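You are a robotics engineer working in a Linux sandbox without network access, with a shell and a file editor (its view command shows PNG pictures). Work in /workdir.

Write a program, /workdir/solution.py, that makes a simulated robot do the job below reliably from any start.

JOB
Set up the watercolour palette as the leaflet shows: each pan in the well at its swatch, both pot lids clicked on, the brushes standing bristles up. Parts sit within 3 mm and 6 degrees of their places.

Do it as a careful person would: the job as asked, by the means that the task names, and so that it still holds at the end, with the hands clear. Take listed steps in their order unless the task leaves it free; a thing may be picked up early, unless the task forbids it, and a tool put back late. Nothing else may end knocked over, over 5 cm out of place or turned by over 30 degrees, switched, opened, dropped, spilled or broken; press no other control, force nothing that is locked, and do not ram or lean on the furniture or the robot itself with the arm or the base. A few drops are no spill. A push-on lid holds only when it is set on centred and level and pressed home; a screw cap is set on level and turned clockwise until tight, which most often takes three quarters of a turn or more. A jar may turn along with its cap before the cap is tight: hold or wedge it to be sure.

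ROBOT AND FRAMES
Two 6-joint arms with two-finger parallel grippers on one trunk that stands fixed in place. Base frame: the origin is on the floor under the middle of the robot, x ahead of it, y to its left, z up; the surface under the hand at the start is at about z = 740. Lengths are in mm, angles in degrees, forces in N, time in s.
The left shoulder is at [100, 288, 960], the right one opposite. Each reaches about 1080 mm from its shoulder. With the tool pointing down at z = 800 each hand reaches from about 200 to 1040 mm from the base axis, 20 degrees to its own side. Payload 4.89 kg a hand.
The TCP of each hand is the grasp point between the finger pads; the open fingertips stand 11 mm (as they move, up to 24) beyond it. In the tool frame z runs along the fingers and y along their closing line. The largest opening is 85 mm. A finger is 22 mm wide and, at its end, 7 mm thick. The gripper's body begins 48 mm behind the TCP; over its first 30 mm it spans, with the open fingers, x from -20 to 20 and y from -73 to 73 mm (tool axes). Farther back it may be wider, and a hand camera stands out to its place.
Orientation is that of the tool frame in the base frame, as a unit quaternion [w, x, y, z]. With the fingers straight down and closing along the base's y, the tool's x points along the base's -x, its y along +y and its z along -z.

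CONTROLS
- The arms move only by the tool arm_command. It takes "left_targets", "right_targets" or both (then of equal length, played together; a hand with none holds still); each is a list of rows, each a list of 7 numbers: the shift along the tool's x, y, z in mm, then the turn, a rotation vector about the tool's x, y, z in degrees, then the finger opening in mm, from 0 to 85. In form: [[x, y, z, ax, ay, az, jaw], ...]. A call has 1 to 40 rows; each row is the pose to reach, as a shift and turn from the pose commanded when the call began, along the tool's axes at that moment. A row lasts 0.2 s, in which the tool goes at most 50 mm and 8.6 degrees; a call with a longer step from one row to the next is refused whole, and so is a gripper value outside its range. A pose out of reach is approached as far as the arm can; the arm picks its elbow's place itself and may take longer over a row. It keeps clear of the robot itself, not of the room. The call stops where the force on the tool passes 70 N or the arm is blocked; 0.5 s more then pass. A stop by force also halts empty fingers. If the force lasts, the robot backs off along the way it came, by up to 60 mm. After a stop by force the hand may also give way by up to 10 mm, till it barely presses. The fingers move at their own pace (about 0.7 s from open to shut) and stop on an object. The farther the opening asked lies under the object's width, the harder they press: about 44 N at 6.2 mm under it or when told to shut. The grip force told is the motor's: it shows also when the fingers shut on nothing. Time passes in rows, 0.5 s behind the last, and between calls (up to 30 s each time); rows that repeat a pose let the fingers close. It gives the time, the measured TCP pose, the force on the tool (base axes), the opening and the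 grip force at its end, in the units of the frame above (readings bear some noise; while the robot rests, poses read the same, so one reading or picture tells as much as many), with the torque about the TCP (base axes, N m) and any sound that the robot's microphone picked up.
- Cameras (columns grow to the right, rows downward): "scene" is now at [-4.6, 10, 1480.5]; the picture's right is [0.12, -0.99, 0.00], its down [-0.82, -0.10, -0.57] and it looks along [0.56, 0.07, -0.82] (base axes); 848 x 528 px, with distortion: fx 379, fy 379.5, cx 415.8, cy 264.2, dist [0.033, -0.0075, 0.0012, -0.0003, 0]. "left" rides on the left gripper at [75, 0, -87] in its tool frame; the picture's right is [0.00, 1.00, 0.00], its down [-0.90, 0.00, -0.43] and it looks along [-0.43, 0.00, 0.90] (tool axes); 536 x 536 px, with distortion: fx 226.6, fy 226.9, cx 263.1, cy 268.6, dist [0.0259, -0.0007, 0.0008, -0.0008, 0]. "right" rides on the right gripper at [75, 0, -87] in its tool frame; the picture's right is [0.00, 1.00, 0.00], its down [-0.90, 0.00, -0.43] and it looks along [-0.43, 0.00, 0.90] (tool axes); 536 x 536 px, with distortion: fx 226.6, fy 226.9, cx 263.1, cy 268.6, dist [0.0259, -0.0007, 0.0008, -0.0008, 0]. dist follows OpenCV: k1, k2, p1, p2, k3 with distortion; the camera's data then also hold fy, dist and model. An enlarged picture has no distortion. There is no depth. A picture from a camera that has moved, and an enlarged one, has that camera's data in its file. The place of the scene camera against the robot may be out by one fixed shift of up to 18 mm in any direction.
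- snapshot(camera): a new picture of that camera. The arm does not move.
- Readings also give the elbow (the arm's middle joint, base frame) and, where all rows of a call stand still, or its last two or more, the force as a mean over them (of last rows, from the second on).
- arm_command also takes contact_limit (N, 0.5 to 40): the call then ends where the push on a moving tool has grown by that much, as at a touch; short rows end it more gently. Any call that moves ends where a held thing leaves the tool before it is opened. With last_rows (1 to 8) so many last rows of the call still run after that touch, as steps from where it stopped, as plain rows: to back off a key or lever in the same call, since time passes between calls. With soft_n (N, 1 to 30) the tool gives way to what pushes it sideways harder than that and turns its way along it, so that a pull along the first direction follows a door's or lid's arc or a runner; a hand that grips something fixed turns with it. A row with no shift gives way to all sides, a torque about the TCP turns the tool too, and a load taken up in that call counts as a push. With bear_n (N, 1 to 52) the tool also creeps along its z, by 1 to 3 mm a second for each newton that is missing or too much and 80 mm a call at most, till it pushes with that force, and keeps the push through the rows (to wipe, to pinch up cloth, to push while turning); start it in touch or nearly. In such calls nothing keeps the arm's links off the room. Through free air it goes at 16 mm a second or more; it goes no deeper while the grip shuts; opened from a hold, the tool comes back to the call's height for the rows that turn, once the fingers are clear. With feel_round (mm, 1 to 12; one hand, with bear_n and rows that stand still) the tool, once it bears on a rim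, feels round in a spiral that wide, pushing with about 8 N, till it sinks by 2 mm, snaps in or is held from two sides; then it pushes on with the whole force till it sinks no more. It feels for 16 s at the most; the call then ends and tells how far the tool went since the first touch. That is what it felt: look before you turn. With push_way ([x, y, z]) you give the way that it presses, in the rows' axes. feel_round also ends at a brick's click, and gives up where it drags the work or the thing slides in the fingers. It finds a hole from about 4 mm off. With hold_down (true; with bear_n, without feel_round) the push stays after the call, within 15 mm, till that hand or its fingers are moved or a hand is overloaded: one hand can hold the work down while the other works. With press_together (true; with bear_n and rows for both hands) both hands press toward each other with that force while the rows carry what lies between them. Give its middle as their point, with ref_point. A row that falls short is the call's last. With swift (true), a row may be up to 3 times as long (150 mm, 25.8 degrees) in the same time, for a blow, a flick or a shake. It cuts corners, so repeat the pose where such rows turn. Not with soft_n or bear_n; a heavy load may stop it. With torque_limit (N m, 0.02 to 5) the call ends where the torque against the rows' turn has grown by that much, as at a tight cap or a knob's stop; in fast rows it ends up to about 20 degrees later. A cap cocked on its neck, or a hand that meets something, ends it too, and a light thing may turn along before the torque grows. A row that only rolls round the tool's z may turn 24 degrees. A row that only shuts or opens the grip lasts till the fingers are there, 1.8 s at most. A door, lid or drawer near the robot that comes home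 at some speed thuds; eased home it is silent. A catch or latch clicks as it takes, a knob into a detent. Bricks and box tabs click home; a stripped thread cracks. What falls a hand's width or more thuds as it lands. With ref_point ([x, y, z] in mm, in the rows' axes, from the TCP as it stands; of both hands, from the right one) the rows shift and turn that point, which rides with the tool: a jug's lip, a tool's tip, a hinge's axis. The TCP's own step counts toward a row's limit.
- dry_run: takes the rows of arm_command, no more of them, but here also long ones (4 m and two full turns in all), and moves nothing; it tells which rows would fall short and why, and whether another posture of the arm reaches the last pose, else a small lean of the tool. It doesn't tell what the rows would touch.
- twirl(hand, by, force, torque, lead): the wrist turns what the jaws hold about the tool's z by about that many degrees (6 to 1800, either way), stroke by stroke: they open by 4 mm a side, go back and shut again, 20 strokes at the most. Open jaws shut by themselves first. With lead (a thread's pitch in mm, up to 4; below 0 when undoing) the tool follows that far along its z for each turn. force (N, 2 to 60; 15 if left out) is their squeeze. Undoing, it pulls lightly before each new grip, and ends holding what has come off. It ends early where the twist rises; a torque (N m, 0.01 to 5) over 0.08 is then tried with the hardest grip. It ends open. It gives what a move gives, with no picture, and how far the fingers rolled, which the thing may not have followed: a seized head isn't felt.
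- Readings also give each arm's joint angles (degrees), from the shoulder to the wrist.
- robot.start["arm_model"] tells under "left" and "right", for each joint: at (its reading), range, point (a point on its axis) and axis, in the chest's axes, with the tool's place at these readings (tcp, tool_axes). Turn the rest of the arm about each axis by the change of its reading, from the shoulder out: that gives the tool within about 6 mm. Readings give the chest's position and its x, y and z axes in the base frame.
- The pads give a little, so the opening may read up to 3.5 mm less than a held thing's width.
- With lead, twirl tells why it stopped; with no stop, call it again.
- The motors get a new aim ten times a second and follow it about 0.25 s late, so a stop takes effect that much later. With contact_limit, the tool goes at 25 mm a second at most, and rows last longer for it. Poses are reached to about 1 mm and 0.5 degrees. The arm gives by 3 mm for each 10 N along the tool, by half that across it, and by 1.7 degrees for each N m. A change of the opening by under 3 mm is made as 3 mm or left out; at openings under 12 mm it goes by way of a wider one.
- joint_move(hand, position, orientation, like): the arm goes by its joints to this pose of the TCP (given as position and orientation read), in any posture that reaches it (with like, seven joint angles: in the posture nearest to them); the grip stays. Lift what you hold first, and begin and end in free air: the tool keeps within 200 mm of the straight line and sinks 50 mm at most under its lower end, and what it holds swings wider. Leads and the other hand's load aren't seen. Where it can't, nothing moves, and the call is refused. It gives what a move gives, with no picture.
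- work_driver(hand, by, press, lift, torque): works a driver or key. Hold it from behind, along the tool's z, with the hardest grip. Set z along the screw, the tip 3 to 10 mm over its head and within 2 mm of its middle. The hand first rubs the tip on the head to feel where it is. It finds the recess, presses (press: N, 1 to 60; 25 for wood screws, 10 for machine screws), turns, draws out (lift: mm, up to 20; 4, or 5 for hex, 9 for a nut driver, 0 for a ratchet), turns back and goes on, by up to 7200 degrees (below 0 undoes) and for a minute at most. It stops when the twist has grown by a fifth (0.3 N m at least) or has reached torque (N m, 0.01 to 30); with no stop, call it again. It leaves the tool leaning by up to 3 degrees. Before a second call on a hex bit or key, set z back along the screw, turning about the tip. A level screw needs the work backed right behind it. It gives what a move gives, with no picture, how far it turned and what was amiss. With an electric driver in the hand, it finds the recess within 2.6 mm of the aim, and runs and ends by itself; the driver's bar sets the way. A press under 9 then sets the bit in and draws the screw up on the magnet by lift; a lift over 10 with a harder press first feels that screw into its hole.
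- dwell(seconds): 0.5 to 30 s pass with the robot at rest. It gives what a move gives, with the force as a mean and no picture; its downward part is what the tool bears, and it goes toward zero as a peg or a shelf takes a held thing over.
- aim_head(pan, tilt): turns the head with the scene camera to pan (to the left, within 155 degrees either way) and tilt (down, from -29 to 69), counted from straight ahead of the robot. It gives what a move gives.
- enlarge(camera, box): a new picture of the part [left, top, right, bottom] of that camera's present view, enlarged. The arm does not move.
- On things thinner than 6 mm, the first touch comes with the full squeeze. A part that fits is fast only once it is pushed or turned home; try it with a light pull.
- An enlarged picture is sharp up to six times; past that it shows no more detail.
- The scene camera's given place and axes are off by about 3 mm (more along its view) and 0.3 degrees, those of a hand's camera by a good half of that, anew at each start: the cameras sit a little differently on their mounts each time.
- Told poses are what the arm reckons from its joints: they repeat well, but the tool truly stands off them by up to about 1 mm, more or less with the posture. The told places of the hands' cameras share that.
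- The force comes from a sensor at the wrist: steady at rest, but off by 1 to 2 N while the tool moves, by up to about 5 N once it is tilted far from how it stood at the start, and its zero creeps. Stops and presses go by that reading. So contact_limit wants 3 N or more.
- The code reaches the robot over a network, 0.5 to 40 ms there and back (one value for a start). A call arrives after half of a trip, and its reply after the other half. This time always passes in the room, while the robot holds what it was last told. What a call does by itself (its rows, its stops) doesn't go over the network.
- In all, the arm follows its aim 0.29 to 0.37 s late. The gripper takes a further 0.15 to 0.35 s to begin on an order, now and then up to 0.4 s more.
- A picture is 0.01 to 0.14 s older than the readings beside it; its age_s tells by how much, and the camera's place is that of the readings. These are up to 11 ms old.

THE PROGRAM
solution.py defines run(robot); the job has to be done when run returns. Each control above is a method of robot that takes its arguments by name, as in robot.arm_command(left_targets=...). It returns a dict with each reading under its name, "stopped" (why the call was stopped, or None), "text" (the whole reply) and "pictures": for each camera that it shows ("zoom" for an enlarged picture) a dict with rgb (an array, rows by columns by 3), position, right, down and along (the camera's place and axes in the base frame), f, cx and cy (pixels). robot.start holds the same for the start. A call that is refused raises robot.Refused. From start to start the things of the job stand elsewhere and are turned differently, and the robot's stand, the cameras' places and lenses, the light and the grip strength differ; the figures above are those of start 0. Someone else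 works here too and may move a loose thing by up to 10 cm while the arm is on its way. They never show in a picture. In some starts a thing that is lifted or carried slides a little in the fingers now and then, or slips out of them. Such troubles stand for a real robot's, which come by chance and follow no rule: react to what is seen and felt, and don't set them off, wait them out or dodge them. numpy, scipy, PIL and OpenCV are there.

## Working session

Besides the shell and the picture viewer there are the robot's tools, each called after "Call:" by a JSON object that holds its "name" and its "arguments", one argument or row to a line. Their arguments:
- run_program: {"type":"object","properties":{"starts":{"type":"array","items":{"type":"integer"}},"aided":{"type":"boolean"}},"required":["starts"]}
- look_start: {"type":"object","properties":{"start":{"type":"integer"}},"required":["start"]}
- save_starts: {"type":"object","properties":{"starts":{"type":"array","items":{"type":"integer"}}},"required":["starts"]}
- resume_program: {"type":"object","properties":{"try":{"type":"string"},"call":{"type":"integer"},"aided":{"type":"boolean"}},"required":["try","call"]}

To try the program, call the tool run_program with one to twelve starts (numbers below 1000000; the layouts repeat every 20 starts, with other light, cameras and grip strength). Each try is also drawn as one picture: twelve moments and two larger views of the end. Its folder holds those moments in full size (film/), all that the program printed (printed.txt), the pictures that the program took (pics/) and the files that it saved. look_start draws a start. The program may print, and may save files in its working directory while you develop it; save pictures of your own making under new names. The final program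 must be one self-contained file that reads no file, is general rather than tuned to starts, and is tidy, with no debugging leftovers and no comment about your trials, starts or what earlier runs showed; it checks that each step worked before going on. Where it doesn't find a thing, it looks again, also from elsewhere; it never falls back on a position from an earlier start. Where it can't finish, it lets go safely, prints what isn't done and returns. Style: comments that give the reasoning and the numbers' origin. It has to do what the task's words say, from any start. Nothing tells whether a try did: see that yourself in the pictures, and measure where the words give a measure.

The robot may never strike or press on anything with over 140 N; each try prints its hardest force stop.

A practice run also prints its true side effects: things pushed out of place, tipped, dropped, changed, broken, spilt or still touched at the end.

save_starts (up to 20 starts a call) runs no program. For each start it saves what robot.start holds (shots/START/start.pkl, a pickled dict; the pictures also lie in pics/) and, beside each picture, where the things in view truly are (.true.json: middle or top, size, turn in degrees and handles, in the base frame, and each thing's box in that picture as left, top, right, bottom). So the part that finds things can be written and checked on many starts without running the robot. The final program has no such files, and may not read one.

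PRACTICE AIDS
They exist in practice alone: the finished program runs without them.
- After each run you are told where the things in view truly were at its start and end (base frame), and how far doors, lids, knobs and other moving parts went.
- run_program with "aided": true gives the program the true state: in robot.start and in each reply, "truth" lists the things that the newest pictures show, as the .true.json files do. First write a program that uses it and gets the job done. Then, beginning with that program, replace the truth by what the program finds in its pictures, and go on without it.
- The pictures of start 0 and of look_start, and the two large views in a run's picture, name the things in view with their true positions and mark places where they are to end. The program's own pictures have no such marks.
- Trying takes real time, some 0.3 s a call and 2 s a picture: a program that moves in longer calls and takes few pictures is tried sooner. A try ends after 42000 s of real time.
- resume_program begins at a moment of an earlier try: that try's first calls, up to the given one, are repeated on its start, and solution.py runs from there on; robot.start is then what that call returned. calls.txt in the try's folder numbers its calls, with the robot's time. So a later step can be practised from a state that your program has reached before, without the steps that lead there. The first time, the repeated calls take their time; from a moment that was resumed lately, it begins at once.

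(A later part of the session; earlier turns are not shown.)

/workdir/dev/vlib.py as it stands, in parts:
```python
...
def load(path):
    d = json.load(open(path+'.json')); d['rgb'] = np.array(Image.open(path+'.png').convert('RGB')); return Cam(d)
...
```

```bash
cd /workdir && cat src/e_job.py; cat dev/build.sh dev/devhead.py dev/x1.py dev/x3.py; cat dev/t.py
```

```text
# ------------------------------------------------------------------ the job

def balls(points, radius):
    points = np.reshape(points, (-1, 3))
    return np.c_[points, np.full(len(points), radius)]


def part_balls(kind, foot):
    if kind is BRUSH:   # with a margin, as it may lean in its hole
        return balls(foot + np.arange(20, kind.height, 6)[:, None] * UP, kind.radius + 4)
    return balls([circle(foot[:2], kind.radius - 3, foot[2] + z, 20)[0]
                  for z in np.arange(kind.height - 3, 2, -9)], 3)


def edge_balls(frame, size):
    return balls(frame.out(top_outline(size - 8, 6.0)[0]) - 4 * UP, 4)


def gripping(kind, foot, yaw, lean):
    """The tool's pose for holding a part that stands there."""
    pose = stance(foot, yaw, lean)
    # A leaning pad (22 mm wide) reaches lowest with one corner, so take the part near that.
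    aside = -7 * np.clip(lean / 15, -1, 1)
    height = kind.grip + (11 - abs(aside)) * np.sin(np.radians(abs(lean)))
    return Frame(foot + height * UP - pose.axes @ (aside, 0, fingertip(2 * kind.radius)), pose.axes)


def bringing(tool, held, foot):
    """The tool's pose, turned as little as can be, that stands the held part upright there."""
    upright = Rotation.align_vectors(UP, tool.axes @ held.axes[:, 2])[0].as_matrix()
    axes = upright @ tool.axes
    return Frame(foot - axes @ held.at, axes)


def load_of(kind, held):
    """A box in the tool's frame round the held part."""
    points = held.out(np.r_[circle((0, 0), kind.radius, 0)[0], circle((0, 0), kind.radius, kind.height)[0]])
    return [(points.min(0), points.max(0))]


class Job:
    # The open fingers stand this far off each side of a part when taking it, and when letting go.
    TAKE, LEAVE = 5.0, 3.0

    def __init__(self, robot):
        self.robot = robot
        self.arms = [Arm(robot, side) for side in ('left', 'right')]
        self.head = Frame(np.zeros(3))      # corrects the scene camera's told place
        self.table = self.palette = self.leaflet = self.block = None
        self.parts = []
        self.done = {}                      # seat: its part's pose in the palette's frame
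        self.tried = {seat: [] for seat in SEATS}   # the yaws from which its part was tried
        self.carried = None

    # ---- looking over the table

    def overview(self, camera, mount, low, high):
        """Pictures of that stretch of the table: one of all, and four that overlap."""
        def picture(box):
            zoom = self.robot.enlarge(camera=camera, box=np.array(box, int).tolist())
            return View(zoom['pictures']['zoom'], mount)

        whole = View(self.robot.snapshot(camera=camera)['pictures'][camera], mount)
        uv = whole.project(box_corners(lifted(low - 20, TABLE), lifted(high + 20, TABLE + 40)))
        first, last = np.clip([uv.min(0), uv.max(0)], 0, whole.size)
        size = 0.55 * (last - first)
        corners = product(*zip(first, last - size))
        return Overview(picture(np.r_[first, last]), [picture(np.r_[c, c + size]) for c in corners])

    def standing(self):
        return [(pose.at, seat.kind.radius, pose.at[2] + seat.kind.height) for seat, pose in self.done.items()]

    def survey(self):
        """With both arms at rest, find everything on the table."""
        if self.table is None:
            self.table = find_table(View(self.robot.snapshot(camera='scene')['pictures']['scene'], self.head))
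        overview = self.overview('scene', self.head, self.table.low, self.table.high)
        palette = find_palette(overview, self.table, self.standing())
        if palette.support < 0.6:
            raise Trouble('the palette was not found')
        # Its size tells how far off it is, and so most of the camera's error along its view.
        self.seen_palette = overview.whole.frame.relative(palette.pose), overview.whole.told
        self.palette = Frame.level(lifted(palette.pose.at, TABLE + PALETTE[2]), palette.pose.yaw)
        leaflet = find_leaflet(overview, self.table, self.palette)
        self.leaflet = leaflet.pose
        face = leaflet_face(self.leaflet)
        block = find_block(overview, self.table, [(self.palette, PALETTE), face])
        self.block = block.pose if block.support > 0.25 else None
        log('survey palette', palette.pose.at, round(palette.pose.yaw, 2), round(palette.support, 2), 'leaflet', leaflet.pose.at, round(leaflet.support, 2), 'block', block.pose.at, round(block.support, 2))  #DEV
        self.parts = (find_round_parts(overview, self.table, self.palette, [face], self.done)
                      + find_brushes(overview, self.table, self.palette, self.block, self.done))

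    def room(self, arm, without=None, palette=True):
        """All that this arm has to miss, but for one part."""
        found = [part_balls(part.kind, part.at) for part in self.parts if part is not without]
        found += [part_balls(seat.kind, self.palette.out(pose.at)) for seat, pose in self.done.items()]
        found += [edge_balls(self.palette, PALETTE)] if palette else []
        found += [edge_balls(self.block, BLOCK)] if self.block else []
        face, size = leaflet_face(self.leaflet)
        found.append(balls(face.out(Grid(-size / 2, size / 2 + 1, 20).points(0)), 18))
        # The next desk isn't looked at, so it counts as full, up to 200 mm high.
        fence = Grid((self.table.low[0], TABLE), (self.table.high[0], TABLE + 200), 40).xy
        found.append(balls(np.insert(fence, 1, self.table.low[1] - 70, axis=-1), 35))
        for other in self.arms:
            if other is not arm:
                found.append(other.links(other.pose.at[None], other.pose.axes[None])[0][0])
                found.append(balls(other.pose.out([(0, -40, -20), (0, 40, -20), (60, 0, -100)]), 55))
        return Room(np.concatenate(found), self.table)

    def palette_in(self, view, search=6.0, held=()):
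        """The palette's pose as this picture from a hand shows it."""
        fit = fit_outline(view, palette_outline(self.standing() + list(held)), self.palette,
                          search, (9, 9, 3, 0.5, 0.5, 2), search / 10)
        log('  palette', fit.pose.at, np.round([fit.pose.yaw, fit.pose.tilt, fit.support, fit.count], 2))  #DEV
        if fit.support < 0.55 or fit.count < 60:
            raise Trouble('the palette is not where it was')
        return fit.pose

    def calibrate(self, arm):
        """Find how the hand's camera truly sits: seen from three sides, the palette must agree."""
        toward = unit(lifted(arm.base - self.palette.at))
        place = self.palette.at + toward * max(40, apart(arm.base, self.palette.at) - 760)
        sightings = []
        for yaw in (-60, 0, 60):
            arm.travel(stance(lifted(place, self.cruise), yaw), self.room(arm), self.cruise)
            view = arm.look(self.palette.at, 200)
            sightings.append((view.told, view.frame.relative(self.palette_in(view, 25))))

        def frames(x):
            return Frame(np.zeros(3)).nudged(x[:6]), self.palette.nudged(np.r_[x[6:8], 0, 0, 0, x[8]])

        def misfit(x):
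            # Each is scaled by what may be expected: of a fit, and of the camera's told place.
            mount, palette = frames(x)
            seen = [told.carry(mount).carry(pose) for told, pose in sightings]
            return np.r_[np.ravel([np.r_[(pose.at - palette.at) / 0.3, turn_between(pose, palette) / 0.08]
                                   for pose in seen]), x[:3] / 2, x[3:6] / 0.3]

        solved = least_squares(misfit, np.zeros(9))
        log('calibrated', arm.side, solved.x, round(np.abs(solved.fun).max(), 2))  #DEV
        if np.abs(solved.fun).max() > 5:
            raise Trouble('the views of the palette disagree')
        arm.mount, self.palette = frames(solved.x)

    @property
    def cruise(self):
        """The height at which the empty fingers pass over the brushes, wherever those stand."""
        return TABLE + BRUSH.height + 55

    def align_head(self):
        """Shift the scene camera so that it sees the palette where a hand has measured it."""
        seen, told = self.seen_palette
        shift = self.palette.at - told.carry(self.head).carry(seen).at
        self.head = Frame(self.head.at + shift @ told.axes)
        self.table = None
        log('head shift', shift)  #DEV

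    def rest(self, arm):
        arm.travel(arm.rest, self.room(arm), self.cruise)

    # ---- moving one part

    def plan(self, part, goal, tried):
        """The arm, its lean and its yaws at both ends that leave most room."""
        kind, best, cheapest = part.kind, None, np.inf
        for arm in self.arms:
            rooms = self.room(arm, part, part.at[2] < TABLE + 8), self.room(arm, part, False)
            for lean in (0, -9, 9, -17, 17, -25, 25, -33, 33):
                cost = 0.05 * abs(lean) + 0.001 * apart(arm.base, (part.at + goal) / 2)
                if cost > cheapest:
                    continue
                ends = []
                for foot, room, play in zip((part.at, goal), rooms, (self.TAKE, self.LEAVE)):
                    ahead = np.degrees(arm.heading(foot))
                    yaws = ahead + np.arange(-150, 151, 12)
                    poses = [gripping(kind, foot, yaw, lean) for yaw in yaws]
                    free = np.minimum(arm.clearance(poses, 2 * (kind.radius + play), room),
                                      arm.spare([raised(pose, 70) for pose in poses]))
                    price = np.where(free > 0, 4 * np.exp(-free.clip(0) / 4), np.inf)
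                    # After a failure, another side may go better.
                    price += sum(np.abs(yaws - yaw) < 30 for yaw in tried) + 0.002 * np.abs(yaws - ahead)
                    ends.append((yaws, price, free))
                (take, price_a, _), (leave, price_b, _) = ends
                total = cost + price_a[:, None] + price_b + 0.002 * np.abs(take[:, None] - leave)
                i, j = np.unravel_index(total.argmin(), total.shape)
                if total[i, j] < cheapest:
                    best, cheapest = (arm, lean, take[i], leave[j]), total[i, j]
                    frees = ends[0][2][i], ends[1][2][j]  #DEV
        if best is None:
            raise Trouble('no hand has room for it')
        log('plan', best[0].side, np.round(best[1:]), 'free', np.round(frees, 1), 'from', part.at, 'to', goal)  #DEV
        return best

    def locate(self, arm, part):
        """The part's pose, from close by."""
        kind = part.kind
        view = arm.look(part.at + kind.height / 2 * UP, kind.radius + 32)
        fits = [fit_outline(view, round_outline(kind, guess.at[2] > TABLE + 12 and guess.at[2] < self.palette.at[2] - 1),
                            guess, 12, (9, 9, 2, 2, 2, 0.1)) for guess in part.poses]
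        fit = max(fits, key=lambda fit: fit.support)
        log('  located', fit.pose.at, 'off', fit.pose.at - part.at, np.round([fit.pose.tilt, fit.support, fit.count], 2))  #DEV
        if fit.support < 0.45:
            raise Trouble('it is no longer where it was seen')
        return fit.pose

    def take(self, arm, part, yaw, lean):
        """Grip the part; gives its pose in the tool's frame."""
        kind, room = part.kind, self.room(arm, part)
        arm.jaw = 2 * (kind.radius + self.TAKE)
        above = kind.height - kind.grip + 35
        arm.travel(raised(gripping(kind, part.at, yaw, lean), above), room, self.cruise)
        pose = self.locate(arm, part)
        grip = gripping(kind, pose.at, yaw, lean)
        arm.go(raised(grip, above - 25))
        touched = arm.lower(above - 25)
        log('  down', arm.pose.at - grip.at, touched)  #DEV
        if touched and arm.pose.at[2] > grip.at[2] + 2:
            raise Trouble('something is in the way of the fingers')
        arm.set_jaw(2 * kind.radius - 7)
        log('  gripped', arm.gap, arm.reply[arm.side + '_finger_force'], arm.reply[arm.side + '_contact_force'])  #DEV
        if not -4 < arm.gap - 2 * kind.radius < 1.5:
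            raise Trouble('the fingers did not close on it')
        held = arm.pose.relative(pose)
        held.at[1] = 0      # the fingers have centred it
        return held

    def carry(self, arm, part, held, goal, yaw, lean):
        """Carry it low, so that it can't fall far, to just over its goal."""
        above = max(goal[2] + 22, self.palette.at[2] + 20)
        end = bringing(stance(goal, yaw, lean), held, lifted(goal, above))
        lowest = end.at[2] - (above - self.palette.at[2] - 20)
        arm.travel(end, self.room(arm, part), lowest, load_of(part.kind, held), step=30.0)

    def in_hand(self, arm, kind, held):
        """The held part's pose in the tool's frame, and the palette's, from one picture."""
        guess = arm.pose.carry(held)
        view = arm.look(guess.at, 85)
        fit = fit_outline(view, round_outline(kind), guess, 7, (5, 5, 4, 5, 5, 0.1))
        log('  held', arm.pose.relative(fit.pose).at, 'moved', fit.pose.at - guess.at, np.round([fit.pose.tilt, fit.support, fit.count], 2))  #DEV
        if fit.support < 0.45:
            raise Trouble('it does not show in the fingers')
        cover = [(self.palette.into(fit.pose.at), kind.radius, self.palette.into(fit.pose.at)[2] + kind.height)]
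        self.palette = self.palette_in(view, held=cover)
        return arm.pose.relative(fit.pose)

    def home(self, seat):
        """The seat's place in the palette's frame; a lid's follows its pot's play in the well."""
        place = np.array(seat.place)
        if seat in LIDS and POTS[LIDS.index(seat)] in self.done:
            place[:2] = self.done[POTS[LIDS.index(seat)]].at[:2]
        return place

    def insert(self, arm, seat, held):
        """Lower the held part into its well, or over its pot, till it is felt to stand."""
        depth = seat.kind.depth
        for _ in range(4):
            hover, home = arm.aim, self.home(seat)
            held = self.in_hand(arm, seat.kind, held)
            arm.go(bringing(arm.aim, held, self.palette.out(home + (depth + 4) * UP)))
            touched = arm.lower(depth + 8, 5)
            foot = self.palette.into(arm.pose.out(held.at))
            log('  lowered', foot - home, touched, arm.reply[arm.side + '_contact_force'])  #DEV
            if foot[2] - home[2] < 0.45 * depth:
                return
            arm.go(raised(arm.aim, hover.at[2] - arm.aim.at[2]))
        raise Trouble('it does not go into its place')

    def let_go(self, arm, kind):
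        arm.set_jaw(arm.gap + 2 * self.LEAVE + 1)
        self.carried = None
        arm.go(raised(arm.aim, kind.height - kind.grip + 30), 12)

    def measure(self, arm, seat):
        """The part's pose in the palette's frame, if it sits straight at its seat."""
        kind, home = seat.kind, self.home(seat)
        view = arm.look(self.palette.out(home + kind.height / 2 * UP), 85)
        self.palette = self.palette_in(view, held=[(home, kind.radius, home[2] + kind.height)])
        fit = fit_outline(view, round_outline(kind, kind is not LID), self.palette.carry(Frame(home)),
                          4, (5, 5, 4, 5, 5, 0.1))
        pose = self.palette.relative(fit.pose)
        log('  check', pose.at - home, np.round([pose.tilt, fit.support, fit.count], 2))  #DEV
        if fit.support < 0.45 or apart(pose.at, home) > 1.5 or pose.tilt > 4:
            raise Trouble('it does not sit right')
        return pose

    def press(self, arm, seat):
        """Press the lid home with shut fingertips; held by its wall it would slide through them."""
        lid = self.measure(arm, seat)
        top = self.palette.out(lid.at + LID.height * UP)
        # Leaning fingertips meet it with their lower edge.
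        edge = np.array([-11 * np.clip(arm.aim.axes[2, 0] / 0.08, -1, 1), 0, fingertip(0)])
        arm.jaw = 0
        arm.command([arm.aim] * 4)
        above = Frame(top + 5 * UP - arm.aim.axes @ edge, arm.aim.axes)
        arm.go(above)
        arm.lower(10)
        def depth(tag): log('  ', tag, self.palette.into(arm.pose.out(edge)) - self.home(seat) - LID.height * UP, arm.reply[arm.side + '_contact_force'], arm.gap, {k: v for k, v in arm.reply.items() if k not in self.robot.start and 'force' not in k and 'allow' not in k})  #DEV
        depth('touch')  #DEV
        for force in (10, 20, 30, 40, 50):
            arm.command([arm.aim] * 8, bear_n=force, push_way=(-UP @ arm.aim.axes).tolist())
            depth(force)  #DEV
            if 'click' in arm.reply['text']:
                log(arm.reply['text'])  #DEV
                break
        arm.command([raised(arm.aim, 10), raised(arm.aim, 20), raised(arm.aim, 20)])
        depth('up')  #DEV
        arm.aim = arm.pose
        arm.jaw = 2 * (LID.radius + self.TAKE)
        arm.go(raised(above, 35), 8)

    def place(self, part):
        seat = part.seat
        goal = self.palette.out(seat.place)
        arm, lean, take, leave = self.plan(part, goal, self.tried[seat])
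        self.tried[seat].append(take)
        if arm.mount is None:
            self.calibrate(arm)
        held = self.take(arm, part, take, lean)
        self.carried = arm, part, held
        self.carry(arm, part, held, goal, leave, lean)
        self.insert(arm, seat, held)
        self.parts.remove(part)
        self.let_go(arm, seat.kind)
        if seat.kind is LID:
            self.press(arm, seat)
        self.done[seat] = self.measure(arm, seat)

    # ---- the whole job

    def recover(self):
        """Set down what is still held, and take the arms back to rest."""
        if self.carried:
            arm, part, held = self.carried
            if arm.gap > arm.jaw + 2.5:
                arm.travel(bringing(arm.aim, held, part.at + 25 * UP), self.room(arm, part),
                           arm.aim.at[2], load_of(part.kind, held), step=30.0)
                arm.lower(40)
                self.let_go(arm, part.kind)
            self.carried = None
        for arm in self.arms:
            if np.linalg.norm(arm.aim.at - arm.rest.at) > 5:
                self.rest(arm)

    def next_part(self):
        """The part for the first seat that is still open."""
        for part in self.parts:
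            if apart(part.at, self.palette.out(part.seat.place)) > 25:
                self.done.pop(part.seat, None)
        for seat in DEV_SEATS:
            if seat not in self.done and len(self.tried[seat]) < 6:
                return next((part for part in self.parts if part.seat is seat), None)

    def run(self):
        for arm in self.arms:
            arm.go(arm.rest, 45)
        self.survey()
        self.calibrate(self.arms[0])
        self.rest(self.arms[0])
        self.align_head()
        for _ in range(len(SEATS) + 20):
            try:
                self.survey()
                part = self.next_part()
                if part is None:
                    break
                log('==', part.seat.name, self.arms[0].reply['clock'], round(_time.time() - _T0))  #DEV
                self.place(part)
            except Trouble as trouble:
                print('%s: %s' % (part.seat.name, trouble))
                log('TROUBLE', trouble)  #DEV
            self.recover()


def run(robot):
    Job(robot).run()
#!/bin/bash
# dev build: keeps the #DEV lines and adds the log function; "final" strips them
cd /workdir
if [ "$1" = final ]; then cat src/*.py | grep -v '#DEV' > solution.py
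else cat src/*.py dev/devhead.py $1 > solution.py; fi
python -m py_compile solution.py


import time as _time
np.set_printoptions(precision=2, suppress=True, linewidth=200, legacy='1.25')
_T0 = _time.time()
def log(*a):
    with open('log.txt', 'a') as f:
        print(*a, file=f)
DEV_SEATS = PANS[:3] + DISHES + POTS
DEV_SEATS = POTS + LIDS
def rep(arm, tag):
    r = arm.reply
    log(tag, arm.pose.at, 'F', r[arm.side+'_contact_force'], r.get(arm.side+'_mean force'), 'gap', arm.gap, {k: v for k, v in r.items() if 'sound' in k or k == 'stopped'})
def run(robot):
    job = Job(robot)
    job.run()
    job.survey(); seat = BRUSHES[0]
    part = next(part for part in job.parts if part.seat is seat)
    arm, lean, take, leave = job.plan(part, job.palette.out(seat.place), [])
    arm.jaw = 30
    grip = gripping(BRUSH, part.at, take, lean)
    arm.travel(raised(grip, 90), job.room(arm, part), job.cruise)
    v = arm.look(part.at + 60 * UP, 75)
    b = fit_outline(v, block_outline, job.block, 8, (9, 9, 0.3, 0.1, 0.1, 3), 2); log('block', b.pose.at, b.support)
    foot = min([lifted(b.pose.out((x, 0, 0)), 743) for x in (-28, 28)], key=lambda p: apart(p, part.at))
    grip = gripping(BRUSH, foot, take, lean)
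    arm.go(raised(grip, 90)); arm.lower(90); rep(arm, 'down')
    arm.look(arm.pose.at + (0, 0, -15), 85)
    arm.set_jaw(2); rep(arm, 'gripped')
    arm.look(arm.pose.at + (0, 0, -15), 85)
    arm.go(raised(arm.aim, 50), 8); rep(arm, 'lifted')
    arm.look(arm.pose.at + (0, 0, -15), 85)
    arm.look(arm.pose.at + (0, 0, -80), 40)
    arm.go(stance((480, 0, 900), 90)); arm.look(arm.pose.at + (0, 0, -15), 85); arm.look(arm.pose.at + (0, 0, -80), 40)
    other = job.arms[0] if arm is job.arms[1] else job.arms[1]
    other.go(stance((480, 200 * other.sign, 900), -90 * other.sign, -40), 45)
    other.look(arm.pose.at + (0, 0, -25), 85); other.look(arm.pose.at + (0, 0, -70), 35)
    import pickle; pickle.dump([(a.side, a.mount and (a.mount.at, a.mount.axes), a.pose.at, a.pose.axes) for a in job.arms], open('m.pkl', 'wb'))
import sys,glob,json,pickle,time
import numpy as np, cv2
from PIL import Image
np.set_printoptions(precision=2,suppress=True,linewidth=170)
sys.path.insert(0,'/workdir/dev')
from vlib import sheet
_src=''.join(open(f).read() for f in sorted(glob.glob('/workdir/src/*.py')))+'\nlog=print\n'
open('/tmp/_sol.py','w').write(_src)
exec(compile(_src,'/tmp/_sol.py','exec'))
def pic(path):
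    path=path.replace('.png','')
    d=json.load(open(path+'.json')); d['rgb']=np.array(Image.open(path+'.png').convert('RGB')); return d
NOM=Frame(np.array([75.,0,-87.]),np.array([[0,1,0],[-0.9026,0,-0.4305],[-0.4305,0,0.9026]]).T)
def V(path,gap=None,mount=None):
    v=View(pic(path),mount or Frame(np.zeros(3)))
    if gap is not None:
        v.tool=v.frame.carry(NOM.relative(Frame(np.zeros(3)))); v.gap=gap
    return v
def draw(v,outline,pose,im=None,col=(0,255,0),k=1):
    im=cv2.resize(v.rgb.astype(np.uint8),None,fx=k,fy=k,interpolation=cv2.INTER_CUBIC) if im is None else im
    P=pose.out(outline(pose.into(v.frame.at))[0]); s=v.shows(P)
    for uv in v.project(P[s]): cv2.circle(im,tuple(np.rint(((uv+.5)*k-.5)*8).astype(int)),6,col,-1,cv2.LINE_AA,3)
    return im
def truth(s):
    th={}
    for c in ['scene','left','right']:
        for t in json.load(open(f'/workdir/shots/{s%20}/pics/000_{c}.true.json'))['things']: th[(t['name'],tuple(t['centre']))]=t
    return list(th.values())
def eul(f): return Rotation.from_matrix(f.axes).as_euler('xyz',degrees=True)
```

View /workdir/start0/pics/000_scene.png

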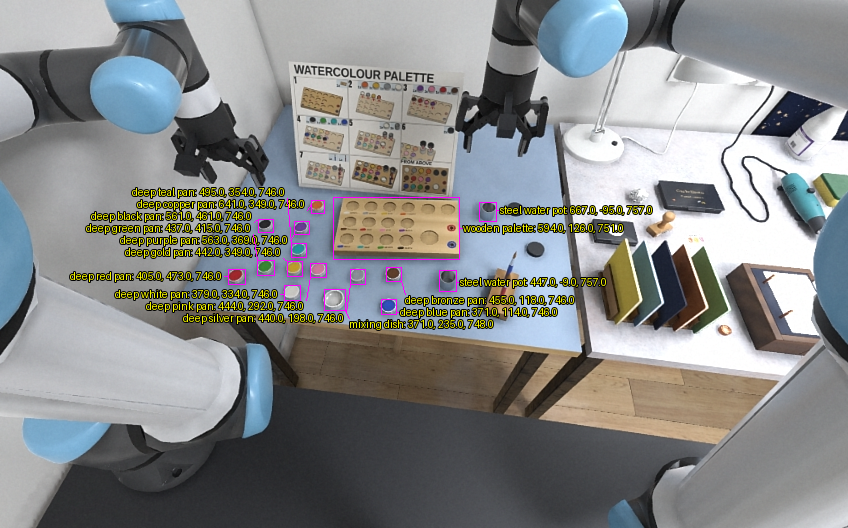

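```bash
cd /workdir && ls runs runs/012* runs/012*/pics | head -80; cat runs/012*/log.txt | tail -40; cat dev/s5.py dev/s7.py; python -c "
import json
for t in json.load(open('shots/0/pics/000_scene.true.json'))['things']: print(t)"
```

```text
runs:
002_start1
003_start0
004_start0
005_start1
006_start0
007_start21
007_start23
007_start26
007_start28
007_start31
007_start33
007_start36
007_start39
008_start0
009_start0
010_start2
011_start2
012_start2

runs/012_start2:
calls.txt
film
film.png
log.txt
m.pkl
pics
printed.txt
solution.py

runs/012_start2/pics:
000_left.json
000_left.png
000_right.json
000_right.png
000_scene.json
000_scene.png
003_scene.json
003_scene.png
004_scene.json
004_scene.png
005_zoom.json
005_zoom.png
006_zoom.json
006_zoom.png
007_zoom.json
007_zoom.png
008_zoom.json
008_zoom.png
009_zoom.json
009_zoom.png
012_zoom.json
012_zoom.png
014_zoom.json
014_zoom.png
017_zoom.json
017_zoom.png
019_scene.json
019_scene.png
020_scene.json
020_scene.png
021_zoom.json
021_zoom.png
022_zoom.json
022_zoom.png
023_zoom.json
023_zoom.png
024_zoom.json
024_zoom.png
025_zoom.json
025_zoom.png
028_zoom.json
028_zoom.png
030_zoom.json
030_zoom.png
033_zoom.json
033_zoom.png
035_zoom.json
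035_zoom.png
042_zoom.json
TROUBLE it does not go into its place
  route 3 z 828 828 least 27.0 ends 25.6
  route 3 z 930 1150 least 72.1 ends 26.1
survey palette [665.17 122.   762.17] -87.08 1.0 leaflet [791.38  76.46 740.  ] 0.83 block [459.7  -53.15 766.99] 0.85
filled [0.17, 0.13] cost [0.18 0.17 0.13 0.13 0.15 0.14 0.08 0.11 0.11 0.16 0.14 0.13 0.12 0.13 0.55]
brush cost [0.66 0.44 0.79 0.11 0.98 1.   0.28 1.  ]
== inner lid 144.1 286
plan right [ 9. 59. 56.] free [13.4  5.5] from [ 715.87 -225.27  740.  ] to [722.81  51.84 782.5 ]
  route 3 z 1150 930 least 58.4 ends 13.4
  located [ 715.96 -225.34  739.56] off [ 0.1  -0.06 -0.44] [ 0.1   0.98 96.  ]
  down [-0.42  0.42  0.63] False
  gripped 40.7 22.2 [-0.3, 0.1, 0.8]
  route 3 z 829 831 least 17.2 ends 13.4
  held [-4.61 -0.37 26.6 ] moved [ 0.35 -0.14 -0.26] [ 0.84  0.89 81.  ]
  palette [664.49 122.1  762.22] [-87.39   0.07   0.99 181.  ]
  lowered [ 0.02 -0.02 10.72] True [0.0, 0.2, 1.6]
  held [-4.25 -0.55 26.3 ] moved [-0.03 -0.37  0.36] [ 0.79  0.91 80.  ]
  palette [664.55 122.09 762.03] [-87.39   0.08   0.99 170.  ]
  lowered [-0.28  0.34 11.45] True [-0.2, 0.4, 1.6]
  held [-4.43 -0.6  26.46] moved [ 0.13  0.11 -0.18] [ 0.69  0.9  79.  ]
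  palette [664.76 122.32 761.98] [-87.39   0.06   0.99 173.  ]
  lowered [-0.5   0.36 11.23] True [-0.2, 0.5, 1.3]
  held [-4.29 -0.47 26.62] moved [-0.2  -0.06 -0.14] [ 0.91  0.85 80.  ]
  palette [664.68 122.27 761.66] [-87.41   0.09   0.99 172.  ]
  lowered [ 0.16  0.2  11.38] True [0.0, 0.3, 1.0]
TROUBLE it does not go into its place
  route 3 z 831 831 least 20.4 ends 17.5
  route 3 z 930 1150 least 59.1 ends 16.5
survey palette [665.05 121.98 762.32] -87.07 1.0 leaflet [791.43  76.46 740.  ] 0.83 block [459.69 -53.23 766.99] 0.88
filled [0.17, 0.13] cost [0.18 0.16 0.14 0.15 0.13 0.14 0.07 0.11 0.12 0.19 0.15 0.12 0.13 0.12 0.55]
brush cost [0.66 0.44 0.79 0.11 0.98 1.   0.28 1.  ]
survey palette [665.24 122.14 762.07] -87.08 1.0 leaflet [791.4   76.56 740.  ] 0.83 block [459.6  -53.13 766.99] 0.87
filled [0.17, 0.11] cost [0.18 0.17 0.13 0.13 0.14 0.14 0.08 0.12 0.12 0.16 0.15 0.12 0.11 0.12 0.55]
brush cost [0.66 0.44 0.79 0.11 0.98 1.   0.29 1.  ]
plan right [ 0. 12. 18.] free [23.8 78.5] from [431.86 -49.38 743.  ] to [663.98 -10.09 744.  ]
  route 3 z 1150 930 least 113.6 ends 113.6
block [457.95 -52.84 766.89] 0.912162184715271
down [430.9 -48.6 833.9] F [-0.3, -0.2, 0.4] None gap 29.9 {'stopped': None}
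gripped [430.9 -48.7 833.9] F [0.0, 0.4, 0.4] [0.0, 0.33, 0.34] gap 10.1 {'stopped': None}
lifted [430.5 -48.9 884.1] F [0.1, 0.5, -0.7] None gap 10.1 {'stopped': None}
exec(open('/workdir/dev/t.py').read())
class Fake:
    def __init__(s,k):
        s.d=f'runs/007_start{k}/pics/'; s.start=pickle.load(open(f'shots/{k%20}/start.pkl','rb')); s.n=0
    def snapshot(s,camera): s.n=3; return {'pictures':{'scene':pic(s.d+'003_scene')}}
    def enlarge(s,camera,box): s.n+=1; return {'pictures':{'zoom':pic(s.d+f'{s.n:03d}_zoom')}}
for k in map(int,sys.argv[1:]):
    j=Job(Fake(k))
    for a in j.arms: a.pose=a.rest
    t0=time.time(); j.survey(); print('survey time',time.time()-t0)
    for seat in SEATS:
        part=next(p for p in j.parts if p.seat is seat); t0=time.time()
        print(seat.name,end=' ')
        try: j.plan(part,j.palette.out(seat.place),[])
        except Trouble as e: print('!!!',e)
        j.parts.remove(part); j.done[seat]=Frame(np.array(seat.place))
exec(open('/workdir/dev/t.py').read())
import os,re
def surveys(run):
    fs=sorted(f[:-4] for f in os.listdir(run+'/pics') if f.endswith('.png'))
    fs.sort(key=lambda f:int(f.split('_')[0]))
    return [fs[i:i+6] for i in range(1,len(fs)-5) if fs[i].endswith('scene') and all(f.endswith('zoom') for f in fs[i+1:i+6])]
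def load_ov(run,names,head=None):
    vs=[V(f'{run}/pics/{n}',None,head) for n in names]
    return find_table(vs[0]),Overview(vs[1],vs[2:])
if __name__=='__main__':
  for run,idx in (('runs/012_start2',(1,3,5)),('runs/008_start0',(2,)),('runs/011_start2',(4,))):
    S=surveys(run)
    for k in idx:
        tb,ov=load_ov(run,S[k]); p=find_palette(ov,tb,[]).pose
        head=Frame((762-p.at[2])*UP@ov.whole.told.axes)
        tb,ov=load_ov(run,S[k],head); p=find_palette(ov,tb,[]).pose
        l=find_leaflet(ov,tb,p).pose
        parts=find_round_parts(ov,tb,p,[leaflet_face(l)])
        print([(q.seat.name,q.at.round()) for q in parts if q.kind in (POT,LID)])
{'name': 'wooden palette', 'centre': [594.0, 126.0, 751.0], 'size': [300.0, 172.0, 22.0], 'yaw': -85.0, 'tilt': 0, 'foot_top_z': [740.0, 762.0], 'box': [333, 197, 459, 259]}
{'name': 'deep white pan', 'centre': [379.0, 334.0, 746.0], 'size': [33.0, 33.0, 12.0], 'yaw': 24.0, 'tilt': 0, 'foot_top_z': [740.0, 752.0], 'box': [284, 285, 300, 300]}
{'name': 'deep silver pan', 'centre': [440.0, 198.0, 746.0], 'size': [33.0, 33.0, 12.0], 'yaw': -91.0, 'tilt': 0, 'foot_top_z': [740.0, 752.0], 'box': [350, 269, 365, 284]}
{'name': 'deep gold pan', 'centre': [442.0, 349.0, 746.0], 'size': [33.0, 33.0, 12.0], 'yaw': -179.0, 'tilt': 0, 'foot_top_z': [740.0, 752.0], 'box': [287, 261, 302, 276]}
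{'name': 'deep copper pan', 'centre': [641.0, 349.0, 746.0], 'size': [33.0, 33.0, 12.0], 'yaw': -64.0, 'tilt': 0, 'foot_top_z': [740.0, 752.0], 'box': [311, 200, 324, 213]}
{'name': 'deep bronze pan', 'centre': [455.0, 118.0, 746.0], 'size': [33.0, 33.0, 12.0], 'yaw': -148.0, 'tilt': 0, 'foot_top_z': [740.0, 752.0], 'box': [386, 267, 401, 281]}
{'name': 'deep red pan', 'centre': [405.0, 473.0, 746.0], 'size': [33.0, 33.0, 12.0], 'yaw': 173.0, 'tilt': 0, 'foot_top_z': [740.0, 752.0], 'box': [228, 269, 245, 284]}
{'name': 'deep pink pan', 'centre': [444.0, 292.0, 746.0], 'size': [33.0, 33.0, 12.0], 'yaw': -66.0, 'tilt': 0, 'foot_top_z': [740.0, 752.0], 'box': [310, 263, 326, 277]}
{'name': 'deep purple pan', 'centre': [563.0, 369.0, 746.0], 'size': [33.0, 33.0, 12.0], 'yaw': 27.0, 'tilt': 0, 'foot_top_z': [740.0, 752.0], 'box': [294, 221, 309, 234]}
{'name': 'deep blue pan', 'centre': [371.0, 114.0, 746.0], 'size': [33.0, 33.0, 12.0], 'yaw': -92.0, 'tilt': 0, 'foot_top_z': [740.0, 752.0], 'box': [381, 299, 396, 314]}
{'name': 'deep teal pan', 'centre': [495.0, 354.0, 746.0], 'size': [33.0, 33.0, 12.0], 'yaw': -78.0, 'tilt': 0, 'foot_top_z': [740.0, 752.0], 'box': [291, 243, 306, 257]}
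{'name': 'deep green pan', 'centre': [437.0, 415.0, 746.0], 'size': [33.0, 33.0, 12.0], 'yaw': 167.0, 'tilt': 0, 'foot_top_z': [740.0, 752.0], 'box': [257, 260, 274, 275]}
{'name': 'deep black pan', 'centre': [561.0, 461.0, 746.0], 'size': [33.0, 33.0, 12.0], 'yaw': -6.0, 'tilt': 0, 'foot_top_z': [740.0, 752.0], 'box': [258, 219, 273, 232]}
{'name': 'steel water pot', 'centre': [667.0, -95.0, 757.0], 'size': [36.0, 36.0, 34.0], 'yaw': -68.0, 'tilt': 0, 'foot_top_z': [740.0, 774.0], 'box': [479, 202, 496, 221]}
{'name': 'steel water pot', 'centre': [447.0, -9.0, 757.0], 'size': [36.0, 36.0, 34.0], 'yaw': -67.0, 'tilt': 0, 'foot_top_z': [740.0, 774.0], 'box': [439, 270, 456, 291]}
{'name': 'mixing dish', 'centre': [371.0, 235.0, 748.0], 'size': [44.0, 44.0, 16.0], 'yaw': 149.0, 'tilt': 0, 'foot_top_z': [740.0, 756.0], 'box': [324, 289, 345, 310]}
```

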